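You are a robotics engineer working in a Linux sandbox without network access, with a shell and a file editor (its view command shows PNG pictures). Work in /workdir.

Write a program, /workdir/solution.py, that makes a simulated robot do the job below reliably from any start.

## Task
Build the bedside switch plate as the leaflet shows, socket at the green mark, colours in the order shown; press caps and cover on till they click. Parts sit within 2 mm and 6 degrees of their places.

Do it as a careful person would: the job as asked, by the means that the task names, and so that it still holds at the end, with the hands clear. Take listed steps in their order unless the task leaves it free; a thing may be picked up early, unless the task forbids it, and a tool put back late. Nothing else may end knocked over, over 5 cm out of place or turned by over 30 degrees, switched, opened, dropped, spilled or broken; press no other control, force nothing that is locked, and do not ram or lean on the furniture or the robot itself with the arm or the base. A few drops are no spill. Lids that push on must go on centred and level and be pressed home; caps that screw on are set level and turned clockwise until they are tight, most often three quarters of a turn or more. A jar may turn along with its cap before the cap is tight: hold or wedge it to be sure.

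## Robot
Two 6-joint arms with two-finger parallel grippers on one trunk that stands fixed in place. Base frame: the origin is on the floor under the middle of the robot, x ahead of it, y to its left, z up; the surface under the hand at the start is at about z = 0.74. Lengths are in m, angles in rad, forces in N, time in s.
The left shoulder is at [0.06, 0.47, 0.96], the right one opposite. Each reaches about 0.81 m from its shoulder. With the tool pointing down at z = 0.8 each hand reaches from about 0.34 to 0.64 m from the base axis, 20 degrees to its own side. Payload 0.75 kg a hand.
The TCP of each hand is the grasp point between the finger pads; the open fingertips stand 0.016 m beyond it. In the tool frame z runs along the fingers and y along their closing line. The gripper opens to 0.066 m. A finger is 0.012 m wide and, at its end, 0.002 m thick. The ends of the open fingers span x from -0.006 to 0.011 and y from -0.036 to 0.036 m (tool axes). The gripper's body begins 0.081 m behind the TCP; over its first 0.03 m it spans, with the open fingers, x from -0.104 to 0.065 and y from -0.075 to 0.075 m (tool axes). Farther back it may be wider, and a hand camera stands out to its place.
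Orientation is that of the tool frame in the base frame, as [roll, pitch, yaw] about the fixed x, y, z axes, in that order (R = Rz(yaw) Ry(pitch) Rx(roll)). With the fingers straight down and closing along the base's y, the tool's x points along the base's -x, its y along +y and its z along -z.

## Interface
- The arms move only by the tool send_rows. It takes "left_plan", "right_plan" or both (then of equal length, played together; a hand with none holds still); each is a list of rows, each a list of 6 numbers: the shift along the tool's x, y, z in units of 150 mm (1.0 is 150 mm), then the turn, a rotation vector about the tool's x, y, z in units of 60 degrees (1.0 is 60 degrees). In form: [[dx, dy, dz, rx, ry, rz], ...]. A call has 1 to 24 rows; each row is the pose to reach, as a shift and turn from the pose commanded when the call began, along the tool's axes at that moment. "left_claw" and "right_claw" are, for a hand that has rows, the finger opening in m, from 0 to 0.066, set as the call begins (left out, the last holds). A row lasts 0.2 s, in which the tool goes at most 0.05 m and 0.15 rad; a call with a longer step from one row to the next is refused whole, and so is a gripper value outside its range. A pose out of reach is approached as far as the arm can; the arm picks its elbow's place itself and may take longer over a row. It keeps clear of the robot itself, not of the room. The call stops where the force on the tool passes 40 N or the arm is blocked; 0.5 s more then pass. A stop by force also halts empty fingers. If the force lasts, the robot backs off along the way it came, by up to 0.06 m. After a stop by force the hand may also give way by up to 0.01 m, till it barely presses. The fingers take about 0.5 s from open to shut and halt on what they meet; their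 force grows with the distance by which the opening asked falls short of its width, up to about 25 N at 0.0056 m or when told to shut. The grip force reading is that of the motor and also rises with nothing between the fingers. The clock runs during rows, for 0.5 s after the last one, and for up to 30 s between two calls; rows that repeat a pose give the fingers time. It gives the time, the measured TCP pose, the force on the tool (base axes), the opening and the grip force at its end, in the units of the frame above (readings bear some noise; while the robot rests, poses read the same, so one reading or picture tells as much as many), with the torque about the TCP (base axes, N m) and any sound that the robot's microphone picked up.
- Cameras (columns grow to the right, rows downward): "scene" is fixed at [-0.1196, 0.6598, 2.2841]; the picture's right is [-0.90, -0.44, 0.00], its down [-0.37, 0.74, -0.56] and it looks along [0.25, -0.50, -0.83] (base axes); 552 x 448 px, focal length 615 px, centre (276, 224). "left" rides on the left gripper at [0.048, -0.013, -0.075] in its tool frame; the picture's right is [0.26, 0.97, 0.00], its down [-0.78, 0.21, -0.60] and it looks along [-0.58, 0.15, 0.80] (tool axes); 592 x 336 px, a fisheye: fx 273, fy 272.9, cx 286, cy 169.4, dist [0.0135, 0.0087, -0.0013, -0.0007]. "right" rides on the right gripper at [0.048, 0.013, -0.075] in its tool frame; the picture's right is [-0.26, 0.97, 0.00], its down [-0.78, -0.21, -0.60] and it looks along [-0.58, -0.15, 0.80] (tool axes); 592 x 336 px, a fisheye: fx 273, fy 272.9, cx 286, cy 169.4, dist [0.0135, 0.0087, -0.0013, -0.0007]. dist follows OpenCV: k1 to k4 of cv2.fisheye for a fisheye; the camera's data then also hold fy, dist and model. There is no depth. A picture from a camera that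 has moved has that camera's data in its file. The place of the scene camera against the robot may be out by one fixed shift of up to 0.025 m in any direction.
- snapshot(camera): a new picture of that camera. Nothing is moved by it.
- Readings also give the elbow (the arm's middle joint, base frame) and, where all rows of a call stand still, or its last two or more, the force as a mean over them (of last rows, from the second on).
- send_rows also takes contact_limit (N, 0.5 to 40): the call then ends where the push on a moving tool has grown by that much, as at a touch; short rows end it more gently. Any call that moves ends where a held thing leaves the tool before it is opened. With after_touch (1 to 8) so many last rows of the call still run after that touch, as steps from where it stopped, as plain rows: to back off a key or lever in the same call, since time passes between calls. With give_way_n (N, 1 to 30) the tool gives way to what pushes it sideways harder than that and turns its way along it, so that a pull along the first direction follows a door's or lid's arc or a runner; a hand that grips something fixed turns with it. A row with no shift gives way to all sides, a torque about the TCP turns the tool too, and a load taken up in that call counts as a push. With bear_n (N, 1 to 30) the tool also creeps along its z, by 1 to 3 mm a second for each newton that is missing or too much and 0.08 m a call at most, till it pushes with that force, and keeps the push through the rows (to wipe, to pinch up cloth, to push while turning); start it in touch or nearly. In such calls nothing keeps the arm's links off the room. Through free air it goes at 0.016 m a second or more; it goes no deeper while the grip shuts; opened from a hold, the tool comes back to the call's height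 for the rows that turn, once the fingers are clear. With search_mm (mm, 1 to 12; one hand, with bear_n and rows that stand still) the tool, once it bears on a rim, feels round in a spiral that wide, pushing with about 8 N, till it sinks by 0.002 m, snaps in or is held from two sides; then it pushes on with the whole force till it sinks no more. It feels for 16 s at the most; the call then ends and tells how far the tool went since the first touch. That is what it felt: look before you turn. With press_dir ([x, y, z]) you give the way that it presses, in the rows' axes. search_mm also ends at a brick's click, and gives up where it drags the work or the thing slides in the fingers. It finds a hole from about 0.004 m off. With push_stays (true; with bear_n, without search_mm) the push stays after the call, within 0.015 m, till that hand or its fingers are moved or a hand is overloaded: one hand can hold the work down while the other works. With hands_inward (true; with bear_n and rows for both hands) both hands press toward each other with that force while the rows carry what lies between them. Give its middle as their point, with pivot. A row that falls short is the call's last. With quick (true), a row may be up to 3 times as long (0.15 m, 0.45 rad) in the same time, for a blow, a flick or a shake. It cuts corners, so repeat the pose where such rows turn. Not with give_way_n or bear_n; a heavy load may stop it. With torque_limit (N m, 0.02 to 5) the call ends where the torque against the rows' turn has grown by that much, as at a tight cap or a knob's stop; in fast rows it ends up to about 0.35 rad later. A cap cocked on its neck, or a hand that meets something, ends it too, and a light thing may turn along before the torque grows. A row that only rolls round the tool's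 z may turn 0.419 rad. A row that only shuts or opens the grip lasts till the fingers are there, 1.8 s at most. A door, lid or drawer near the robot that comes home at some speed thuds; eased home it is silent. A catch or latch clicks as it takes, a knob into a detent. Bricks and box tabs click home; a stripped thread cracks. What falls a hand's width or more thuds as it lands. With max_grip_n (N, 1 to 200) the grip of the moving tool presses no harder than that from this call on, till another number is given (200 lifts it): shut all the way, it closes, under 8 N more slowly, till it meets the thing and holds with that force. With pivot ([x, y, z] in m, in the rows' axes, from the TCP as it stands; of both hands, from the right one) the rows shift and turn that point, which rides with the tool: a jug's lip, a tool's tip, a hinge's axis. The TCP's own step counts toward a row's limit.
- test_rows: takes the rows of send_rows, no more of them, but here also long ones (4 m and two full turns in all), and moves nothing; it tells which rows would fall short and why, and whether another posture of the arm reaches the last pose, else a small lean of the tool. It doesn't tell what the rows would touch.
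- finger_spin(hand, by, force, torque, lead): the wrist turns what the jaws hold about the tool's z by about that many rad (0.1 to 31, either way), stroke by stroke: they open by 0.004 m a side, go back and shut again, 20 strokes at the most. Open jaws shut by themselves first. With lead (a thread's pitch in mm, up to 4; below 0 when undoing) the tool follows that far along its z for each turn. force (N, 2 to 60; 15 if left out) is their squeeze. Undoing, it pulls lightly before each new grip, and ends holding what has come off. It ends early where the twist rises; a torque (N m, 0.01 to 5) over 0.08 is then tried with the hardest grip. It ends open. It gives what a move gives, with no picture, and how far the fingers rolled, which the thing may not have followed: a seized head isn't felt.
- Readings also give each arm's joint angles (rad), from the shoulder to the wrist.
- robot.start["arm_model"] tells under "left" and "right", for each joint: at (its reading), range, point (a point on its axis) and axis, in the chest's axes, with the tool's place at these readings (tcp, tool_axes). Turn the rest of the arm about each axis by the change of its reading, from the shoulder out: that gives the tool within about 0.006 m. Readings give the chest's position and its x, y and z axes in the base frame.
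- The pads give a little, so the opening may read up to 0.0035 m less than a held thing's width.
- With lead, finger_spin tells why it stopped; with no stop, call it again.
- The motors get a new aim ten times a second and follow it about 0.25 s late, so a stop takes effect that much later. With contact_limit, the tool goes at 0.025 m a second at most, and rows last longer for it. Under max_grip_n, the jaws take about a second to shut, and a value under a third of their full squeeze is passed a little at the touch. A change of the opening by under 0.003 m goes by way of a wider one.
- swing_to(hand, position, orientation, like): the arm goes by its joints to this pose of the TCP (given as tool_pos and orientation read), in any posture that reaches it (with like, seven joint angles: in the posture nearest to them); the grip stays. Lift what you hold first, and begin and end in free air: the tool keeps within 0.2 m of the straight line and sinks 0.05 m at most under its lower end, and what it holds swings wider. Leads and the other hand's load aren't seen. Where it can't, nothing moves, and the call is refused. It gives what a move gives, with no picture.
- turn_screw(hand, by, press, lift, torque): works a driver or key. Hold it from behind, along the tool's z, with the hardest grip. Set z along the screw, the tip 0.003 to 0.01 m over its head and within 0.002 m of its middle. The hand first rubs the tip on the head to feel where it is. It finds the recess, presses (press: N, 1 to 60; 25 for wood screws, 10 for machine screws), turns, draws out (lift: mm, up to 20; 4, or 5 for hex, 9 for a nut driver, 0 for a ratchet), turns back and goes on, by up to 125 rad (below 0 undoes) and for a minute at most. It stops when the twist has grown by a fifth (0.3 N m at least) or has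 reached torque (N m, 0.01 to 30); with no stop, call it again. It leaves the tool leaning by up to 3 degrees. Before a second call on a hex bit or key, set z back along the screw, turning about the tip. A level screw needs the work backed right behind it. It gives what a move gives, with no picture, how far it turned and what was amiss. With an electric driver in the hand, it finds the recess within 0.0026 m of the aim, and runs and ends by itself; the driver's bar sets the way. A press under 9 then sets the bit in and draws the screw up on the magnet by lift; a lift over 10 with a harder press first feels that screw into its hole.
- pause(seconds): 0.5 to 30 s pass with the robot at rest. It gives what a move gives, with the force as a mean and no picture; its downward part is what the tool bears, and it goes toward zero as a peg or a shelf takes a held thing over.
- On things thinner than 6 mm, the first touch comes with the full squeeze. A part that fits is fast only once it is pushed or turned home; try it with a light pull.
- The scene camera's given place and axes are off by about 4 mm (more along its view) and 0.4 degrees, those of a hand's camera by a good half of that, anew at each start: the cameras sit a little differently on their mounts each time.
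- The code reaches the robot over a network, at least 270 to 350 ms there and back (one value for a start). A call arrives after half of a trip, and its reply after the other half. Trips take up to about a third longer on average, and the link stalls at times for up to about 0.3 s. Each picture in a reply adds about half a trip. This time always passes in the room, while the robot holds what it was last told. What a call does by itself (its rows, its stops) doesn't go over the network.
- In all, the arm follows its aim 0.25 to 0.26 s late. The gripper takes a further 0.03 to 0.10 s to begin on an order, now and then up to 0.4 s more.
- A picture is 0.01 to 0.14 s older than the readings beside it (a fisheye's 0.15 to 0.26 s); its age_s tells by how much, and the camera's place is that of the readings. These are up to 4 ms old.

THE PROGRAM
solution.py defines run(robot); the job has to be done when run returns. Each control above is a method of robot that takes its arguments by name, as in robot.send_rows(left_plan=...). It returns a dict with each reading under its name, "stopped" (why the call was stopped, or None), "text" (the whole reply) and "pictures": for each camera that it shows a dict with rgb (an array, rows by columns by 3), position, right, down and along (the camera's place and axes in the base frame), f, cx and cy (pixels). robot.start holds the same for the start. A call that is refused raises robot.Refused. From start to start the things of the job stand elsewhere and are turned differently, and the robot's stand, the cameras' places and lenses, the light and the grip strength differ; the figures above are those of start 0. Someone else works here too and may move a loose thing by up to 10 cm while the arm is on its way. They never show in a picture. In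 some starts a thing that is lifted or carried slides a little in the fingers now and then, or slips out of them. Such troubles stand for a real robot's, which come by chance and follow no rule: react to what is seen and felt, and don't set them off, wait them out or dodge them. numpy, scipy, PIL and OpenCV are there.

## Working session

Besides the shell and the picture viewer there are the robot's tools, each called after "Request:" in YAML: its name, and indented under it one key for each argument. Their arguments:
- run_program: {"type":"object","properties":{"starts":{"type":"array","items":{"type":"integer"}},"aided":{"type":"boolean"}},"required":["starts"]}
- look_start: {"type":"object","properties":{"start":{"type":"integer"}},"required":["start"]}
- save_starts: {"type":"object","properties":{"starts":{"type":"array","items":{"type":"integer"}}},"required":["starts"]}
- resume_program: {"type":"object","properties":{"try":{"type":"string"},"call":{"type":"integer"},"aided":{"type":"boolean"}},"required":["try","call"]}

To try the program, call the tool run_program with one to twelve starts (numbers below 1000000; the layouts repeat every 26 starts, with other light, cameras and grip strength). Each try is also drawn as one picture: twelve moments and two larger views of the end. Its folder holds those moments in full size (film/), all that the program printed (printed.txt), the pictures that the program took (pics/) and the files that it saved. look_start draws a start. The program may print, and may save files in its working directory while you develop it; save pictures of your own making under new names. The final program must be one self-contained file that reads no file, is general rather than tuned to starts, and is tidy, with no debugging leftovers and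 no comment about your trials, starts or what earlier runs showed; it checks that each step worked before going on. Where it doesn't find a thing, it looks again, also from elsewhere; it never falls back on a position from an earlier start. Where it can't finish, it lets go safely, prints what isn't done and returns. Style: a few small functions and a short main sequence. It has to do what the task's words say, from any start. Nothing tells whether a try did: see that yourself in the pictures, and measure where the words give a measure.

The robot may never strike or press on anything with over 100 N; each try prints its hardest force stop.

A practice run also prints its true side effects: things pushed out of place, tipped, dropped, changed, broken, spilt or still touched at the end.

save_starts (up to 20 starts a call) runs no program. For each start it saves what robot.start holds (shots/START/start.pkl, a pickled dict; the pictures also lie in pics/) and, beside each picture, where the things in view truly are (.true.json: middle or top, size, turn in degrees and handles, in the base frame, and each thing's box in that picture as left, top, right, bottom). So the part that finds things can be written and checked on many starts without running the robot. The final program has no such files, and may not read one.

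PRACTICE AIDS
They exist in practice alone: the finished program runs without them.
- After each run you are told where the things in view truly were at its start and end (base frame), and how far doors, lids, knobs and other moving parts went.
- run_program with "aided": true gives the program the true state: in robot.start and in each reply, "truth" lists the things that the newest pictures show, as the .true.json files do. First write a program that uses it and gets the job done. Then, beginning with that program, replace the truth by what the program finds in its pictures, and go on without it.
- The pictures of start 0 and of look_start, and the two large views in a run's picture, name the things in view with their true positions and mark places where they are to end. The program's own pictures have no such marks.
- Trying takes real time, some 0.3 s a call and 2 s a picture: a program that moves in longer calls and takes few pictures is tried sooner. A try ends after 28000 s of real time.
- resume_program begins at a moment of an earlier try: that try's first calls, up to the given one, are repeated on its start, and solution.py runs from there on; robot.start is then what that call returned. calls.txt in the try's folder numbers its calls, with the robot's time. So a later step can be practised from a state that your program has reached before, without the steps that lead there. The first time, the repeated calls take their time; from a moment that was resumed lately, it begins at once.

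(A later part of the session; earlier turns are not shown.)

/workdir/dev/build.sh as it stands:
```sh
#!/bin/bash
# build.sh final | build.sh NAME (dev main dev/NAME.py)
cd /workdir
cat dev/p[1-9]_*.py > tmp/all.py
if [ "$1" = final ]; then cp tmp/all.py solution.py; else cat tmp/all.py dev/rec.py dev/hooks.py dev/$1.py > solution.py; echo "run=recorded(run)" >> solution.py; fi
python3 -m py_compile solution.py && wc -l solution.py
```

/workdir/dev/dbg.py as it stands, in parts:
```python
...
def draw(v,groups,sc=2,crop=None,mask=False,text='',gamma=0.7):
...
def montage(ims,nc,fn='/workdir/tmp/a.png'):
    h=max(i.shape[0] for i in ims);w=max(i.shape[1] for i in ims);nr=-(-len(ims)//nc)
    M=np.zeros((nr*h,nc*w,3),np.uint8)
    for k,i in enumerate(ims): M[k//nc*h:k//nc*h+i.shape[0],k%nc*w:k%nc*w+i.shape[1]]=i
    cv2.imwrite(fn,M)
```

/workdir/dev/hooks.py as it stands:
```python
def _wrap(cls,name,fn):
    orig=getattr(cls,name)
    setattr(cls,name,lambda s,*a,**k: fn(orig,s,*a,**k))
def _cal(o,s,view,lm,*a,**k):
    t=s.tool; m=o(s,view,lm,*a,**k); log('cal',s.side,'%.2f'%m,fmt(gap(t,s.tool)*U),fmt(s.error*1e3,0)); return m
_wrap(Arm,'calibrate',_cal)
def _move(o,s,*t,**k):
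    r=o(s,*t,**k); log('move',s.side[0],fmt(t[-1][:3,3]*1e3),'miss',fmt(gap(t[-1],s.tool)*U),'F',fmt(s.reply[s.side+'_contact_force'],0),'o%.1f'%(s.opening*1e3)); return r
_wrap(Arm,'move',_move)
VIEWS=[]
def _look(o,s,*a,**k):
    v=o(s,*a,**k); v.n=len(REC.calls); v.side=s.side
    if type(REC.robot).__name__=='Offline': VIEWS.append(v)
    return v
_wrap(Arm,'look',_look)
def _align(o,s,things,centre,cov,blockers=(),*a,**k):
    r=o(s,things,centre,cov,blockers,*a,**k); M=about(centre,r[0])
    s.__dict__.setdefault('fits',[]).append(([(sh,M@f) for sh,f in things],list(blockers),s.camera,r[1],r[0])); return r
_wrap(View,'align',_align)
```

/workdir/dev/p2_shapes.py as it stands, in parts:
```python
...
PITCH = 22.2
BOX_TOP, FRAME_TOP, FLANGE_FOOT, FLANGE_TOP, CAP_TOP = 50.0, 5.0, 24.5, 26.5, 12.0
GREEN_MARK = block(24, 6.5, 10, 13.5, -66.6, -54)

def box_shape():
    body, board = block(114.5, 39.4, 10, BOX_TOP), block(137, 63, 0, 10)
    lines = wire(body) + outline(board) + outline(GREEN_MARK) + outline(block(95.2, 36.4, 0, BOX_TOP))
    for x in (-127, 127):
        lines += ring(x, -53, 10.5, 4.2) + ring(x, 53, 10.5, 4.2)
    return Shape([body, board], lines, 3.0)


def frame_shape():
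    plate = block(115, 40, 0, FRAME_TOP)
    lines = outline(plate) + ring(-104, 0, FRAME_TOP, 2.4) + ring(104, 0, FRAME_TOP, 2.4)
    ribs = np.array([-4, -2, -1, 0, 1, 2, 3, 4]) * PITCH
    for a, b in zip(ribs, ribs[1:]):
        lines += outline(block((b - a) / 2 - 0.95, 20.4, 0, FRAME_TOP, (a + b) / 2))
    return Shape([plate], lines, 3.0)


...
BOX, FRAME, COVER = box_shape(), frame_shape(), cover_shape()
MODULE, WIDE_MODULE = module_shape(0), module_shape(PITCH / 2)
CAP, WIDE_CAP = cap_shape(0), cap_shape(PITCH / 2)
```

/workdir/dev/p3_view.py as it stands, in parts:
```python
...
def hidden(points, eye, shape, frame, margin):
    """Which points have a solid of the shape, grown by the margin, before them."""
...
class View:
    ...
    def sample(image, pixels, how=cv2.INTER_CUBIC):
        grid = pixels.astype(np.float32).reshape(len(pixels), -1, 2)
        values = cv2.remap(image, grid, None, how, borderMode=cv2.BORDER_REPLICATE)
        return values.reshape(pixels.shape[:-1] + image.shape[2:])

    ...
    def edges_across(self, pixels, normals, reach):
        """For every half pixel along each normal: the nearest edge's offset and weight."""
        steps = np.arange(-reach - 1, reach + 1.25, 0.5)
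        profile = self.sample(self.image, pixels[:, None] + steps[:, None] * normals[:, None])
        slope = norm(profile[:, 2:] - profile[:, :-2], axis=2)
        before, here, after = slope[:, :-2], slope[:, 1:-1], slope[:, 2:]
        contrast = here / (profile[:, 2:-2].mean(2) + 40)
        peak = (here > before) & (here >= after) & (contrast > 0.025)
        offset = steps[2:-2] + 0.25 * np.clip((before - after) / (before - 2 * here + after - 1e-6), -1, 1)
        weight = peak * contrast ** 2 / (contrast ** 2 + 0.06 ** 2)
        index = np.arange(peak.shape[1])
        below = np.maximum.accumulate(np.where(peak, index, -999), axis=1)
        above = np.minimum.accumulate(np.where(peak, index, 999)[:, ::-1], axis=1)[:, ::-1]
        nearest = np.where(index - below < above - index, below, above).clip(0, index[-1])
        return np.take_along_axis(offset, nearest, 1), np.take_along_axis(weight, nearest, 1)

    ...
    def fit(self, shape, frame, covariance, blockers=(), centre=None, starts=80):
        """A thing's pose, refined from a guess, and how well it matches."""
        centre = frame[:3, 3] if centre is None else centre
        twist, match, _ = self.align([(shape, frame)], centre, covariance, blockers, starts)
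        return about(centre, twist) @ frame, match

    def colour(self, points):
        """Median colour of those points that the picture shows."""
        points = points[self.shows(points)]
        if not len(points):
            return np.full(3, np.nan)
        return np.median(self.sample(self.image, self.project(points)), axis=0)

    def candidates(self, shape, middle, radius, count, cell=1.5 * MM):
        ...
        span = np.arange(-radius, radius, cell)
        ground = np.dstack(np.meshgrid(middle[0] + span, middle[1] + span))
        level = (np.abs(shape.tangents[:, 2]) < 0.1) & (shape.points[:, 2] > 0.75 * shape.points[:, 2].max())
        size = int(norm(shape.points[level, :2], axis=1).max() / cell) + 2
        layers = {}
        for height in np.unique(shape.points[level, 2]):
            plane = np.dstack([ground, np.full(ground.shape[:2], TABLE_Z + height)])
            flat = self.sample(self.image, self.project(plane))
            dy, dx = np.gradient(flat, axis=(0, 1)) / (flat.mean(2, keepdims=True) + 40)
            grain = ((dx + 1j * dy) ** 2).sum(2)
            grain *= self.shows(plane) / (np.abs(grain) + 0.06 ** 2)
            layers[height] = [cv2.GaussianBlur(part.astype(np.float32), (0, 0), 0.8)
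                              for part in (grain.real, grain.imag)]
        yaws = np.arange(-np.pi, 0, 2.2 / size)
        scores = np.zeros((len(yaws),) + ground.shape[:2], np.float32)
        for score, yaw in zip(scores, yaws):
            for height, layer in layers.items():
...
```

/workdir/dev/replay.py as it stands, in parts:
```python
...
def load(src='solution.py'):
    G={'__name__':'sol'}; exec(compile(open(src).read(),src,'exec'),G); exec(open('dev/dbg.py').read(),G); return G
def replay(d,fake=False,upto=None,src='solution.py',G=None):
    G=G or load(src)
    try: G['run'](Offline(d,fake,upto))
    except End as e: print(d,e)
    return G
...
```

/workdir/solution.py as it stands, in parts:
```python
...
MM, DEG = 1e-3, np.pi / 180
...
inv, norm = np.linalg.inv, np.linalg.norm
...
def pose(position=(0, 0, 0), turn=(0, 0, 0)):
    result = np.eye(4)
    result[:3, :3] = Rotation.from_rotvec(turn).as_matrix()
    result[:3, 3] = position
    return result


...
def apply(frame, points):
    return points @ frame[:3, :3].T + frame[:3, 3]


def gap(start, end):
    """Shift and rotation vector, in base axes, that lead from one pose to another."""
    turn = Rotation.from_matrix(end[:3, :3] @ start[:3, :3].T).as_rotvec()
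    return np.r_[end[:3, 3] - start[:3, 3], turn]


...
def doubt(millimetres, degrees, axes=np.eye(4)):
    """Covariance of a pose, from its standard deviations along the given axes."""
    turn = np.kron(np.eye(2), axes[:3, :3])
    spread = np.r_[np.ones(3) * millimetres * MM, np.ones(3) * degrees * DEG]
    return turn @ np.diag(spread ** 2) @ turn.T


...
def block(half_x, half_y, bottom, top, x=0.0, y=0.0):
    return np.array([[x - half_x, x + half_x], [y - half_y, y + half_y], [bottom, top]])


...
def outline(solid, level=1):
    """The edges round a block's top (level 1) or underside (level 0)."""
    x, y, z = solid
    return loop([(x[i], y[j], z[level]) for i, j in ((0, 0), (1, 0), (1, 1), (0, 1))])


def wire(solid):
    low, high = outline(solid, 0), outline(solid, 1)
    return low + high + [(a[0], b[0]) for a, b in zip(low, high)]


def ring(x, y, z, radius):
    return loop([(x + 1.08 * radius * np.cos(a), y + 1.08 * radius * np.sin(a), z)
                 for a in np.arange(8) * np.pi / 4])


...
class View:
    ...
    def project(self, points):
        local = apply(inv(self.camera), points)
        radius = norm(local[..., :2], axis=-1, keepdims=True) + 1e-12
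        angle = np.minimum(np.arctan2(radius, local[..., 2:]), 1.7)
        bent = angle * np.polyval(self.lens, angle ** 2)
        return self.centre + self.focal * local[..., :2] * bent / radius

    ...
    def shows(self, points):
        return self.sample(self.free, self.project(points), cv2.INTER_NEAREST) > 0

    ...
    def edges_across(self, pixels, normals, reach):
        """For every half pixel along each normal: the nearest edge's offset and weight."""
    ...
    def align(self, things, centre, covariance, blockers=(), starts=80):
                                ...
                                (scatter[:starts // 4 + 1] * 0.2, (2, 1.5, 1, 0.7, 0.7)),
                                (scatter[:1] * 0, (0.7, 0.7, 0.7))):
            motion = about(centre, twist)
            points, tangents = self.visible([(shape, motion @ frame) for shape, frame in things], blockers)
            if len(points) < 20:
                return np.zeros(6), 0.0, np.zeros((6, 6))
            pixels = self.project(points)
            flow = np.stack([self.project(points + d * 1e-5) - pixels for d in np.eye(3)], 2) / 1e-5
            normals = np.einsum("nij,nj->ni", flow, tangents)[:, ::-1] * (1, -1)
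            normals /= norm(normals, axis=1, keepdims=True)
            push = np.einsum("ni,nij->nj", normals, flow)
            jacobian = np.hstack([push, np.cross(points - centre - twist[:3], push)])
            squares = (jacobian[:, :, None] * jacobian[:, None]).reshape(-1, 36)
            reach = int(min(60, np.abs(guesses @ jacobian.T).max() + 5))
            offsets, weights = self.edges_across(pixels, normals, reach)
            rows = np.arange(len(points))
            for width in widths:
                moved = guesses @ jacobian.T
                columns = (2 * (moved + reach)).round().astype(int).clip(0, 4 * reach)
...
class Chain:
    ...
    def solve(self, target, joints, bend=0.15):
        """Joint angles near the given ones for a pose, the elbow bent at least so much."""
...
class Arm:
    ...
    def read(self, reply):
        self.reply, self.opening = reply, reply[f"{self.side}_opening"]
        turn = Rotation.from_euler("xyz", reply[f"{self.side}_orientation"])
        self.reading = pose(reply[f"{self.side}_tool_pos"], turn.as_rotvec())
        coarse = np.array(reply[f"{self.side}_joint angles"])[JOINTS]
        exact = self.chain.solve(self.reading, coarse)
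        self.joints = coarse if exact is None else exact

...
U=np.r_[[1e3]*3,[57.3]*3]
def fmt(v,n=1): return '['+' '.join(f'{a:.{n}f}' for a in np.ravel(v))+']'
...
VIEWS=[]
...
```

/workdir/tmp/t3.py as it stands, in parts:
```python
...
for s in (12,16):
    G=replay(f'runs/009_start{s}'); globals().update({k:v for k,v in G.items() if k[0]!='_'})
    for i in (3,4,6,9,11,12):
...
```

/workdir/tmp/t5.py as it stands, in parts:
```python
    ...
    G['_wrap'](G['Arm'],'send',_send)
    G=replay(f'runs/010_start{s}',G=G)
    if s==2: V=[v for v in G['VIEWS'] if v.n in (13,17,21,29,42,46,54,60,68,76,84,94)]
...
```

View /workdir/tmp/a.png

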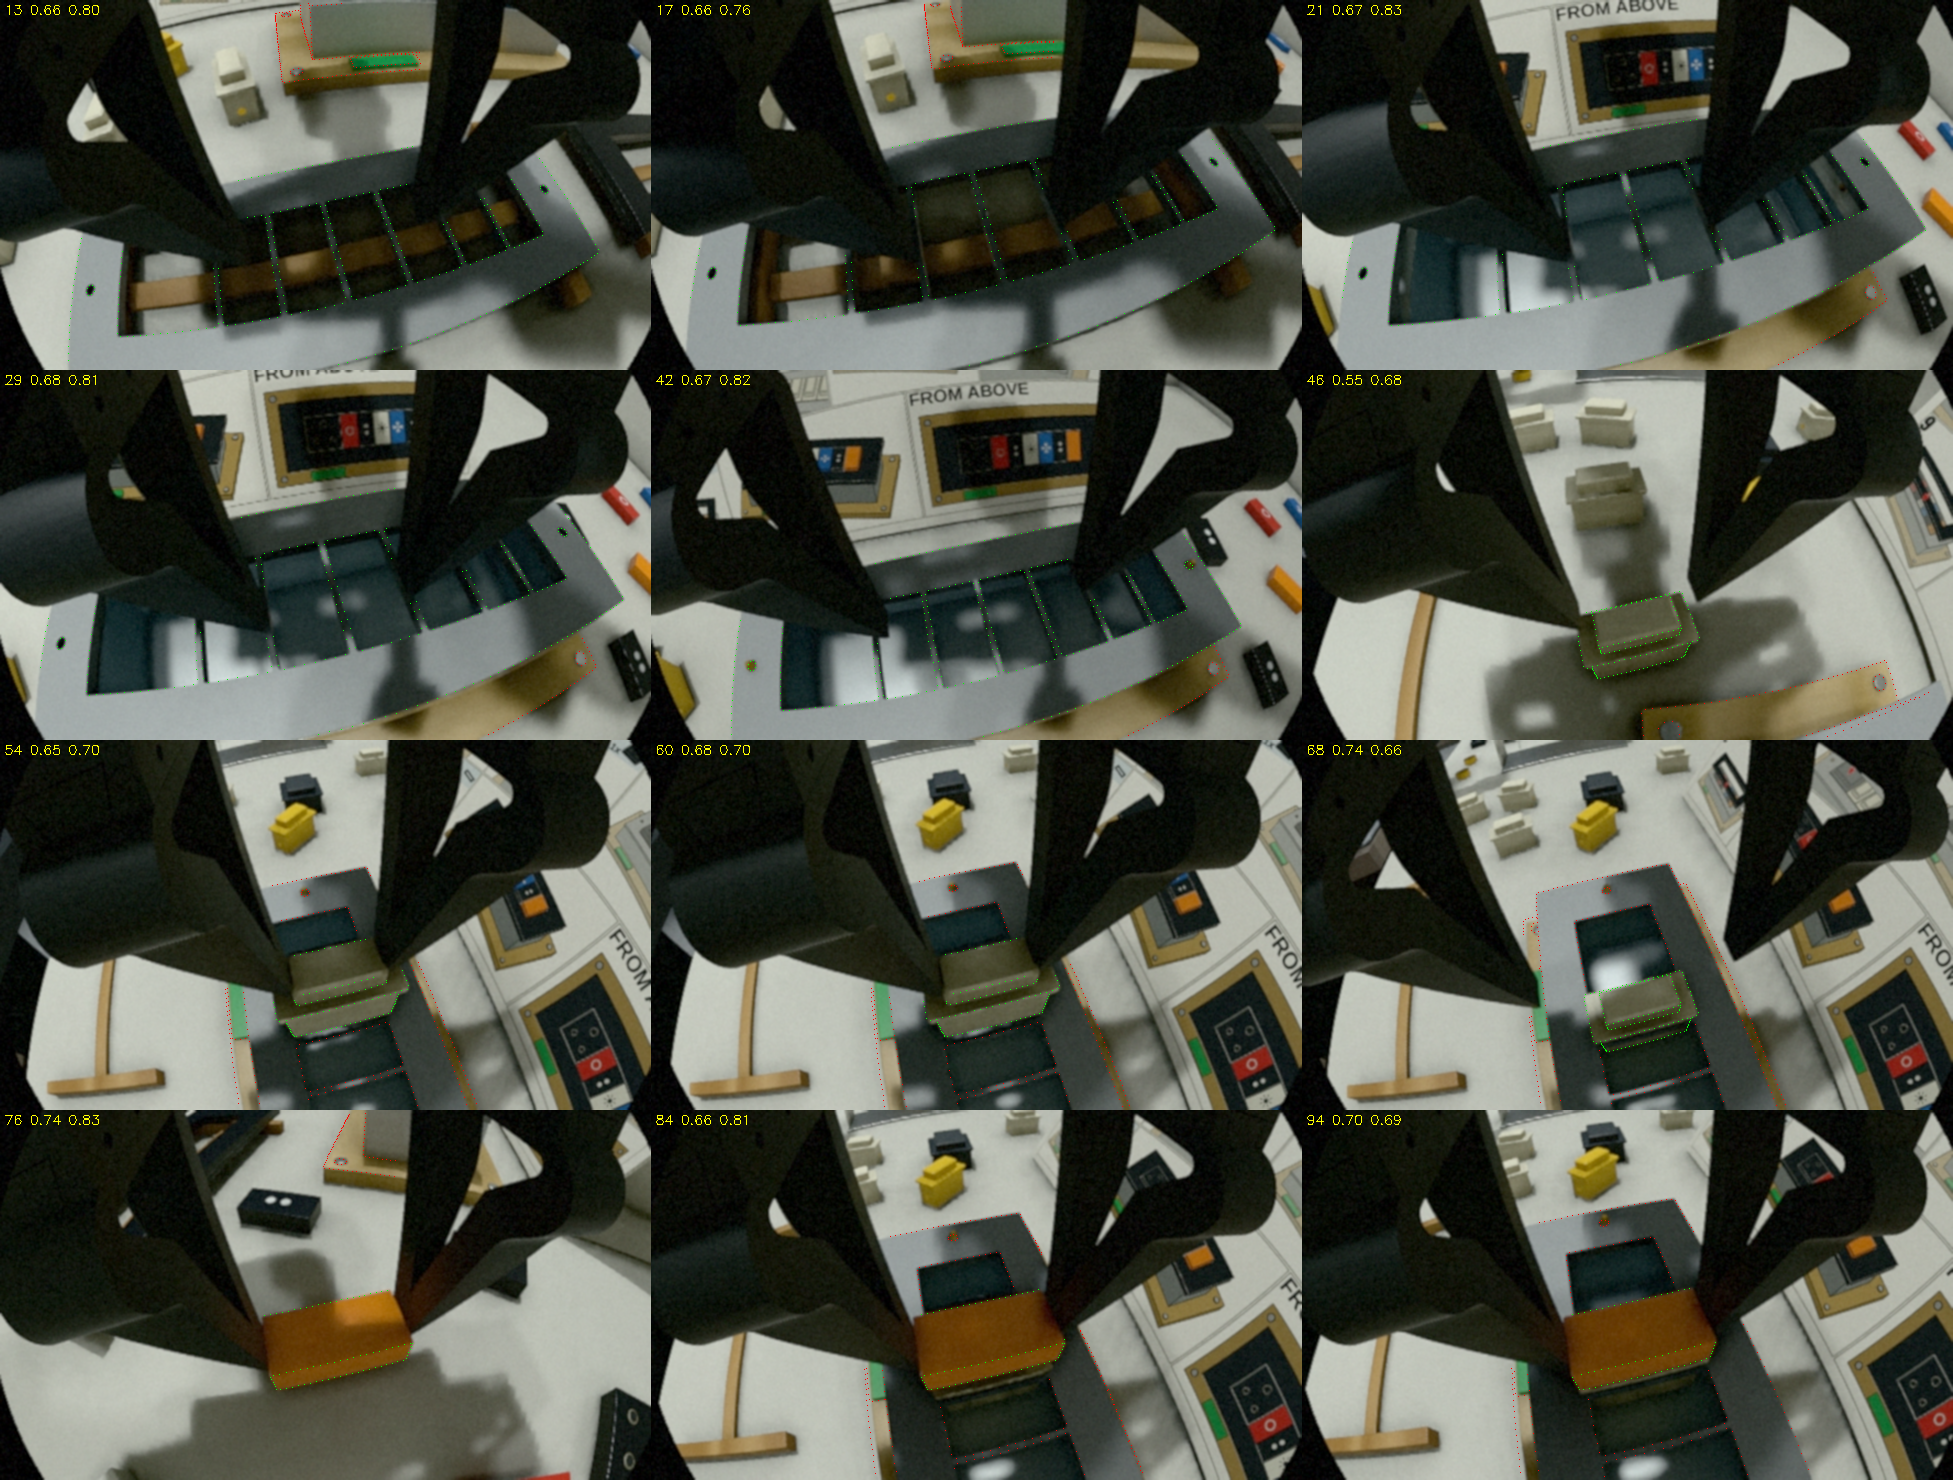

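```bash
cd /workdir; cp solution.py tmp/sol_m2.py; dev/build.sh m1; cp solution.py tmp/sol_m1.py; cat > dev/bundle.py <<'E'
import numpy as np
def bundle(G,make,th,obs,fixed=(),its=6,step=2.,prior=(5e-3,.05),verbose=True):
    """make(th)->(solids,lines); obs: list of [view,pose,blockers]"""
    norm=np.linalg.norm;apply=G['apply'];keys=[k for k in th if k not in fixed];th=dict(th)
    L=np.array(make(th)[1],float);cnt=np.maximum(1,(norm(L[:,1]-L[:,0],axis=1)/step).round().astype(int))
    li=np.repeat(np.arange(len(L)),cnt);fr=np.concatenate([(np.arange(c)+.5)/c for c in cnt])[:,None]
    def pts(t):
        L=np.array(make(t)[1],float)[li];d=L[:,1]-L[:,0];return (L[:,0]+d*fr)*1e-3,d/norm(d,axis=1)[:,None]
    for it in range(its):
        P,Tn=pts(th);dP=np.stack([(pts({**th,k:th[k]+.01})[0]-P)/.01 for k in keys],2)
        sh=G['Shape'](*make(th));H=np.eye(len(keys))*.5;g=np.zeros(len(keys));w0=max(.6,1.5-.3*it);M=[];st=np.zeros((len(L),3))
        for o in obs:
            v,T,bl=o
            for k in range(3):
                W=apply(T,P);ok=v.shows(W)&~G['hidden'](W,v.camera[:3,3],sh,T,-1e-4)
                for s,f in bl: ok&=~G['hidden'](W,v.camera[:3,3],s,f,2e-3)
                if ok.sum()<30: break
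                W=W[ok];px=v.project(W);fl=np.stack([v.project(W+d*1e-5)-px for d in np.eye(3)],2)/1e-5
                n=np.einsum('nij,nj->ni',fl,Tn[ok]@T[:3,:3].T)[:,::-1]*(1,-1);n/=norm(n,axis=1)[:,None];pu=np.einsum('ni,nij->nj',n,fl)
                off,w=v.edges_across(px,n,4);r=off[:,8];w=w[:,8]*np.exp(-.5*(r/w0)**2)
                A=np.hstack([pu,np.cross(W-T[:3,3],pu)]);AA=A.T*w@A+np.diag(np.repeat(prior,3)**-2.*.1)
                d=np.linalg.solve(AA,A.T*w@r);T=G['nudged'](T,d);r=r-A@d
            else:
                o[1]=T;B=np.einsum('ni,nik->nk',pu@T[:3,:3],dP[ok]);C=A.T*w@B
                H+=B.T*w@B-C.T@np.linalg.solve(AA,C);g+=B.T*w@r;M.append(w.mean())
                np.add.at(st,li[ok],np.c_[np.ones(len(w)),w,w*r])
        d=np.linalg.solve(H,g)*1.3
        for k,x in zip(keys,d): th[k]+=x
    if verbose: print(len(M),'%.3f'%np.mean(M),' '.join(f'{k}={th[k]:.2f}' for k in th))
    return th,st
E
cat > tmp/t6.py <<'E'
import sys;sys.path.insert(0,'dev')
from replay import *
from bundle import bundle
O1=[];O2=[];OM=[];OC=[];OF=[]
for s in (10,11,12,14,16):
    G=replay(f'runs/009_start{s}',src='tmp/sol_m1.py')
    for i in (0,1,2,7,8):
        v=G['VIEWS'][i];f=v.fits[-1];O1.append([v,v.camera@np.linalg.inv(f[2])@f[0][0][1],[]])
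for s in (1,2):
    G=replay(f'runs/010_start{s}',src='tmp/sol_m2.py')
    for v in G['VIEWS']:
        for f in v.fits:
            if len(f[0])==2: O2.append([v,G['BOXP'],f[1]])
            for n,O in (('MODULE',OM),('CAP',OC),('FRAME',OF)):
                if f[0][0][0] is G[n]: O.append([v,f[0][0][1],[]])
globals().update({k:v for k,v in G.items() if k[0]!='_'})
def box(t):
    body,board=block(t['bx'],t['by'],t['bz'],t['top']),block(t['px'],t['py'],t['z0'],t['bz'])
    L=wire(body)+wire(board)+outline(block(t['gw'],t['gh'],10,t['gz'],t['gx'],t['gy']))+outline(block(t['ix'],t['iy'],0,t['top']))
    for x in (-1,1):
        for y in (-1,1): L+=ring(x*t['sx'],y*t['sy'],t['sz'],t['sr'])
    return [body,board],L
def frame(t,z=0):
    p=block(t['fx'],t['fy'],z+t['f0'],z+5);L=wire(p)+ring(-t['hx'],0,z+5,t['hr'])+ring(t['hx'],0,z+5,t['hr'])
    ribs=np.array([-4,-2,-1,0,1,2,3,4])*t['pitch'];ribs[0]=-t['wx']-t['rib'];ribs[-1]=-ribs[0]
    for a,b in zip(ribs,ribs[1:]): L+=outline(block((b-a)/2-t['rib'],t['wy'],0,z+5,(a+b)/2))
    return [p],L
tf,_=bundle(G,frame,dict(fx=115,fy=40,f0=0,hx=104,hr=2.4,pitch=22.2,wx=87.85,rib=.95,wy=20.4),OF,fixed=['fx'])
t0=dict(bx=114.5,by=39.4,bz=10,top=50,px=137,py=63,z0=-1,gw=24,gh=6.5,gz=13.5,gx=-66.6,gy=-54,ix=95.2,iy=36.4,sx=127,sy=53,sz=10.5,sr=4.2)
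tb,_=bundle(G,box,t0,O1,fixed=['px','top'],its=10)
def both(t):
    a,b=box(t),frame(t,50);return a[0]+b[0],a[1]+b[1]
t2,_=bundle(G,both,{**tb,**tf},O2,fixed=list(tf)+['top'],its=10)
def mod(t):
    body=block(t['bx'],t['by'],t['b0'],t['f0']);fl=block(t['fx'],t['fy'],t['f0'],t['f1']);bo=block(t['ox'],t['oy'],t['f1'],t['top'])
    return [body,fl,bo],wire(body)+wire(fl)+wire(bo)
bundle(G,mod,dict(bx=9.6,by=19.8,b0=.8,f0=24.5,f1=26.5,fx=11,fy=22.1,ox=7,oy=14.9,top=33.8),OM,fixed=['fy','f1'],its=10,step=1)
bundle(G,lambda t:([block(t['x'],t['y'],t['z'],12)],wire(block(t['x'],t['y'],t['z'],12))),dict(x=10.5,y=21.8,z=0),OC,fixed=['y'],step=1)
ims=[]
for v,T,_ in [OM[i] for i in (1,2,4,7)]+[OC[i] for i in (2,5,7)]:
    u=v.project(apply(T,np.array([[0,0,.012]])))[0];u=np.array([591,335])-u;v.image=cv2.addWeighted(v.image,2,cv2.GaussianBlur(v.image,(0,0),1),-1,0)
    ims.append(draw(v,[],3,crop=(u[0]-80,min(u[1]-65,216),u[0]+80,min(u[1]+55,336))))
montage(ims,4)
E
python3 tmp/t6.py | grep -v -E "^box|EXC"; python3 - <<'E'
import json
for t in json.load(open('/workdir/shots/0/pics/000_scene.true.json'))['things']: print(t['name'],t['size'],end='; ')
E
```

```text
592 solution.py
20 0.809 fx=115.00 fy=39.93 f0=4.72 hx=104.04 hr=2.51 pitch=22.20 wx=87.84 rib=0.88 wy=20.49
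25 0.714 bx=114.53 by=39.49 bz=9.61 top=50.00 px=137.00 py=62.87 z0=-1.70 gw=24.09 gh=7.11 gz=11.69 gx=-67.99 gy=-54.17 ix=95.47 iy=36.70 sx=126.92 sy=52.79 sz=11.24 sr=4.08
38 0.766 bx=113.98 by=38.39 bz=10.47 top=50.00 px=135.86 py=61.51 z0=-3.29 gw=22.98 gh=7.17 gz=12.67 gx=-67.61 gy=-53.52 ix=95.47 iy=36.70 sx=125.98 sy=51.97 sz=11.45 sr=4.10 fx=115.00 fy=39.93 f0=4.72 hx=104.04 hr=2.51 pitch=22.20 wx=87.84 rib=0.88 wy=20.49
18 0.719 bx=9.09 by=20.45 b0=-2.98 f0=23.00 f1=26.50 fx=10.62 fy=22.10 ox=7.16 oy=15.01 top=33.91
20 0.771 x=10.40 y=21.80 z=0.07
grid frame [0.23, 0.08, 0.005]; wide socket module [0.044, 0.044, 0.035]; pilot lamp module [0.022, 0.044, 0.035]; switch module [0.022, 0.044, 0.035]; switch module [0.022, 0.044, 0.035]; switch module [0.022, 0.044, 0.035]; switch module [0.022, 0.044, 0.035]; switch module [0.022, 0.044, 0.035]; socket face [0.043, 0.044, 0.012]; orange lens [0.021, 0.044, 0.012]; red rocker [0.021, 0.044, 0.012]; black rocker [0.021, 0.044, 0.012]; white rocker [0.021, 0.044, 0.012]; blue rocker [0.021, 0.044, 0.012]; black rocker [0.021, 0.044, 0.012]; cover plate [0.24, 0.09, 0.01]; 
```

View /workdir/tmp/a.png

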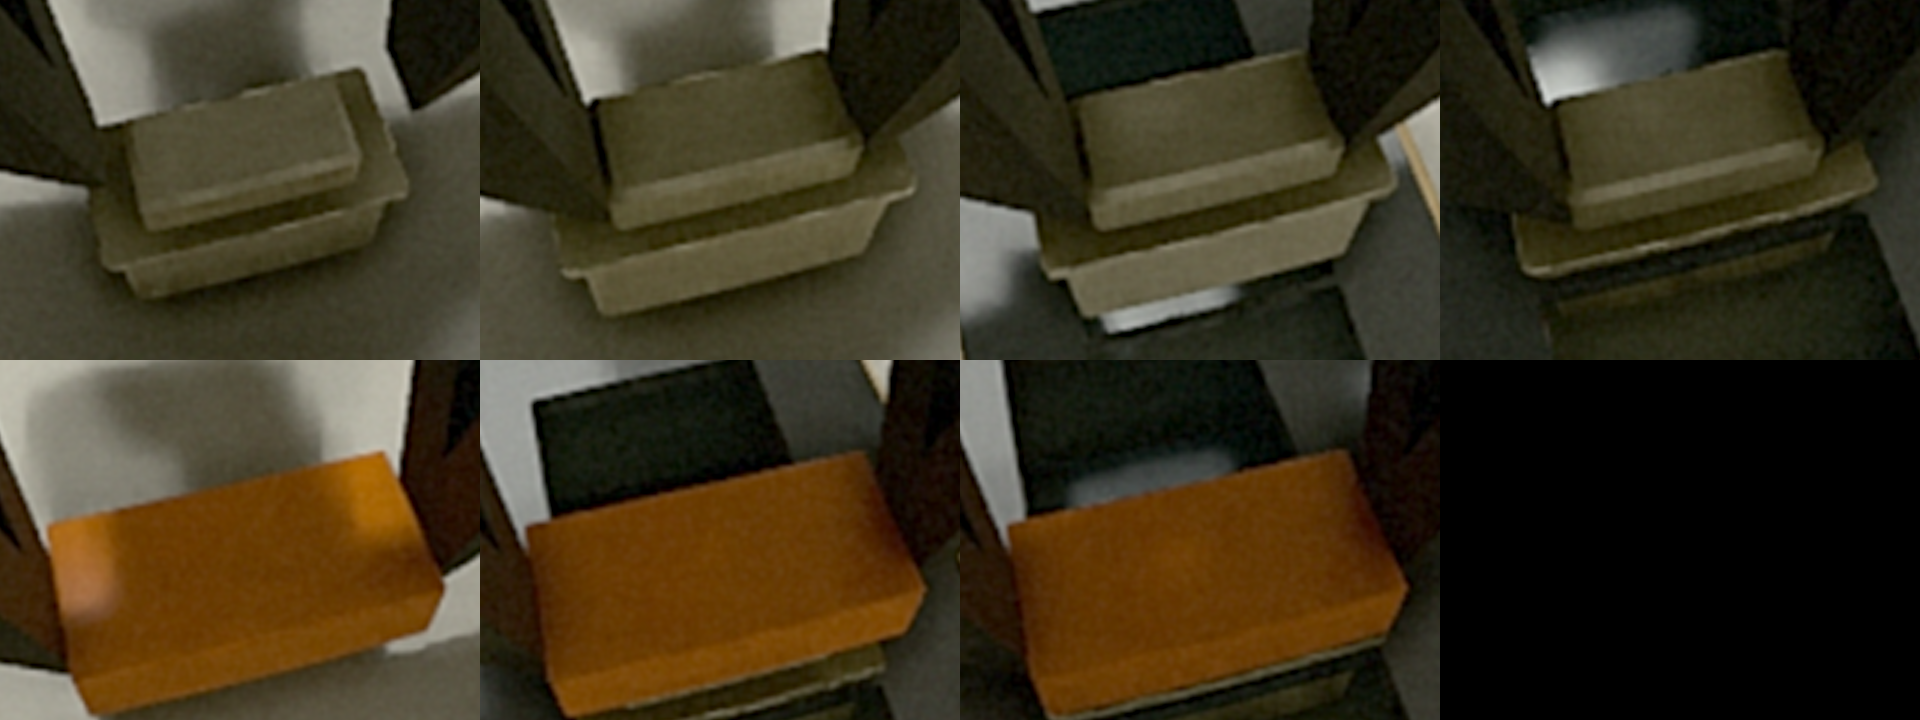

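```bash
cd /workdir; python3 - <<'E'
s=open('dev/p2_shapes.py').read()
s=s.replace("= 50.0, 5.0, 24.5, 26.5, 12.0","= 52.0, 5.0, 24.5, 26.5, 12.0").replace("block(24, 6.5, 10, 13.5, -66.6, -54)","block(23.8, 7, 12, 14, -67.5, -53.6)")
s=s.replace("block(114.5, 39.4, 10, BOX_TOP), block(137, 63, 0, 10)","block(113.9, 39.1, 12, BOX_TOP), block(136, 62.1, 0, 12)").replace("block(95.2, 36.4, 0, BOX_TOP)","block(94.9, 36.3, 0, BOX_TOP)")
s=s.replace("(-127, 127)","(-126, 126)").replace("ring(x, -53, 10.5, 4.2) + ring(x, 53, 10.5, 4.2)","ring(x, -52.1, 13.4, 4.1) + ring(x, 52.1, 13.4, 4.1)")
s=s.replace("FRAME_TOP, 2.4)","FRAME_TOP, 2.5)").replace("- 0.95, 20.4","- 0.9, 20.5")
open('dev/p2_shapes.py','w').write(s)
s=open('dev/p3_view.py').read()
s=s.replace('''        profile = self.sample(self.image, pixels[:, None] + steps[:, None] * normals[:, None])
''','''        line, along = pixels[:, None] + steps[:, None] * normals[:, None], normals[:, None, ::-1] * (0.9, -0.9)
        profile = (self.sample(self.image, line + along) + self.sample(self.image, line - along)) / 2
''').replace("(profile[:, 2:-2].mean(2) + 40)","(0.25 * profile[:, 2:-2].mean(2) + 55)").replace("(flat.mean(2, keepdims=True) + 40)","(0.25 * flat.mean(2, keepdims=True) + 55)")
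open('dev/p3_view.py','w').write(s)
E
dev/build.sh m2; cp solution.py tmp/sol_m2.py; dev/build.sh m1; cp solution.py tmp/sol_m1.py
cat > tmp/t7.py <<'E'
import sys;sys.path.insert(0,'dev')
from replay import *
from bundle import bundle
from collections import defaultdict
D=defaultdict(list);OM=[];OW=[];OV=[];tops=defaultdict(list)
for run,s in [(9,10),(9,11),(9,12),(9,14),(9,16),(10,1),(10,2)]:
    G=replay(f'runs/{run:03d}_start{s}',src=f'tmp/sol_m{run-8}.py');globals().update({k:v for k,v in G.items() if k[0]!='_' and k!='run'})
    for t in REC.start['truth']:
        n=t['name'];sh={'wide socket module':WIDE_MODULE,'socket face':WIDE_CAP,'grid frame':FRAME,'cover plate':COVER}.get(n,MODULE if 'module' in n else CAP if 'rocker' in n or 'lens' in n else None)
        if sh is None or run==10 and n in('grid frame','orange lens','switch module'): continue
        T=pose((*t['centre'][:2],.752 if sh in(FRAME,COVER) else .74),(0,0,t['yaw']*DEG))
        V=[v for v in VIEWS[1:] if v.shows(apply(T,sh.points)).mean()>(.6 if sh in(FRAME,COVER) else .95) and norm(v.camera[:3,3]-T[:3,3])<.36 and not hidden(T[None,:3,3],v.camera[:3,3],BOX,VIEWS[1].fits[1][0][0][1],.01)[0]]
        if not V: continue
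        T=max((v.fit(sh,T,doubt((8,8,.5),(.2,.2,2)),starts=200) for v in V[:4]),key=lambda r:r[1])[0]
        for v in V:
            f,m=v.fit(sh,T,doubt((1.5,1.5,1),(.3,.3,1.5)))
            z=sh.points[:,2].max();g=np.array([(x,y,z*1e3) for x in(-4,0,4) for y in(-13,-11,11,13)])*MM
            if 'module' not in n: g[:,1]*=1.4
            a=np.arange(24)*np.pi/12;w=v.colour(apply(f,np.c_[np.cos(a),np.sin(a),0*a]*.045));c=v.colour(apply(f,g));r=(c+8)/(w+8)
            if run==9: D[n].append([m,*gap(T,f)[[0,1,2,5]]*U[[0,1,2,5]],*(r/r.max()),r.max()])
            {MODULE:OM,WIDE_MODULE:OW,COVER:OV}.get(sh,[]).append([v,f,[]])
            if sh in(CAP,WIDE_CAP):
                x,y=np.meshgrid(np.arange(-25,25,.2),np.arange(25,-25,-.2));tops[n].append(v.sample(v.image,v.project(apply(f,np.dstack([x,y,0*x+12])*MM))))
for n,a in D.items():
    a=np.array(a);print(n[:8],len(a),'m',fmt(np.percentile(a[:,0],[5,50,95]),2),'rms',fmt(np.sqrt((a[:,1:5]**2).mean(0))),'z %.1f'%a[:,3].mean(),'col',fmt(np.nanmin(a[:,5:],0),2),fmt(np.nanmedian(a[:,5:],0),2),fmt(np.nanmax(a[:,5:],0),2))
def mod(t):
    body=block(t['bx'],t['by'],t['b0'],t['f1']-2);fl=block(t['fx'],t['fy'],t['f1']-2,t['f1']);bo=block(t['ox'],t['oy'],t['f1'],t['top'])
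    return [body,fl,bo],wire(body)+outline(fl)+wire(bo)
for O,e in((OM,0),(OW,11.1)): bundle(G,mod,dict(bx=9.6+e,by=19.8,b0=.8,f1=26.5,fx=11+e,fy=22.1,ox=7+e,oy=14.9,top=33.8),O,fixed=['f1'],its=5,step=1.5,prior=(3e-4,.003))
def cov(t): return COVER.solids/MM,wire(block(t['x'],t['y'],t['z'],10))+outline(block(t['a'],t['b'],0,10))
bundle(G,cov,dict(x=120,y=45,z=0,a=89.4,b=23.4),OV,prior=(3e-4,.003))
montage([np.median(v,0)[:,:,::-1].clip(0,255).astype(np.uint8) for v in tops.values()],6)
E
python3 tmp/t7.py | grep -v -E "^box|EXC"
```

```text
646 solution.py
593 solution.py
0 -6.7 | 0 -5.2 | runs/010_start1 end at 76/88
runs/010_start2 end at 33/95
grid fra 3 m [0.75 0.77 0.81] rms [0.2 0.3 0.6 0.0] z 0.6 col [1.00 0.98 0.97 0.97] [1.00 0.99 0.97 1.00] [1.00 0.99 0.98 1.07]
wide soc 12 m [0.26 0.71 0.80] rms [0.5 0.6 0.9 0.4] z -0.7 col [0.86 0.91 0.95 0.21] [0.91 0.94 1.00 0.41] [1.00 1.00 1.00 1.06]
pilot la 6 m [0.69 0.73 0.75] rms [0.2 0.8 0.5 0.3] z -0.3 col [1.00 0.80 0.17 1.11] [1.00 0.82 0.28 1.16] [1.00 0.89 0.33 1.74]
switch m 47 m [0.28 0.66 0.76] rms [0.7 0.7 0.2 1.0] z -0.1 col [0.89 0.92 0.71 0.66] [1.00 0.98 0.92 1.08] [1.00 1.00 1.00 1.70]
socket f 8 m [0.72 0.79 0.85] rms [1.3 0.5 0.9 0.3] z -0.8 col [0.84 0.88 0.60 0.12] [1.00 0.94 0.77 0.14] [1.00 1.00 0.98 0.19]
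orange l 13 m [0.84 0.93 0.95] rms [2.5 0.4 0.8 0.1] z -0.6 col [1.00 0.54 0.05 1.10] [1.00 0.54 0.06 1.22] [1.00 0.58 0.08 1.34]
red rock 11 m [0.70 0.80 0.90] rms [0.6 0.2 0.5 0.5] z -0.5 col [1.00 0.22 0.12 0.73] [1.00 0.24 0.14 0.92] [1.00 0.26 0.15 1.00]
black ro 18 m [0.40 0.81 0.91] rms [0.9 0.5 0.5 0.5] z -0.4 col [0.83 0.83 0.65 0.13] [1.00 0.96 0.95 0.21] [1.00 1.00 1.00 0.97]
white ro 5 m [0.40 0.71 0.81] rms [0.3 0.0 0.1 0.2] z 0.1 col [0.95 0.96 0.97 1.01] [1.00 1.00 0.99 1.03] [1.00 1.00 1.00 1.28]
blue roc 9 m [0.61 0.81 0.92] rms [0.3 0.3 0.3 0.5] z -0.2 col [0.14 0.48 1.00 0.73] [0.15 0.52 1.00 0.88] [0.18 0.53 1.00 1.34]
cover pl 5 m [0.60 0.83 0.87] rms [0.1 0.1 0.3 0.1] z -0.1 col [0.93 0.95 0.90 0.74] [1.00 0.99 0.97 1.81] [1.00 1.00 1.00 2.71]
62 0.634 bx=9.55 by=19.83 b0=0.83 f1=26.50 fx=10.90 fy=22.05 ox=6.90 oy=14.79 top=34.33
15 0.662 bx=20.69 by=19.57 b0=0.78 f1=26.50 fx=22.11 fy=22.20 ox=17.65 oy=14.92 top=34.20
5 0.755 x=120.12 y=44.84 z=-0.37 a=90.08 b=23.30
```

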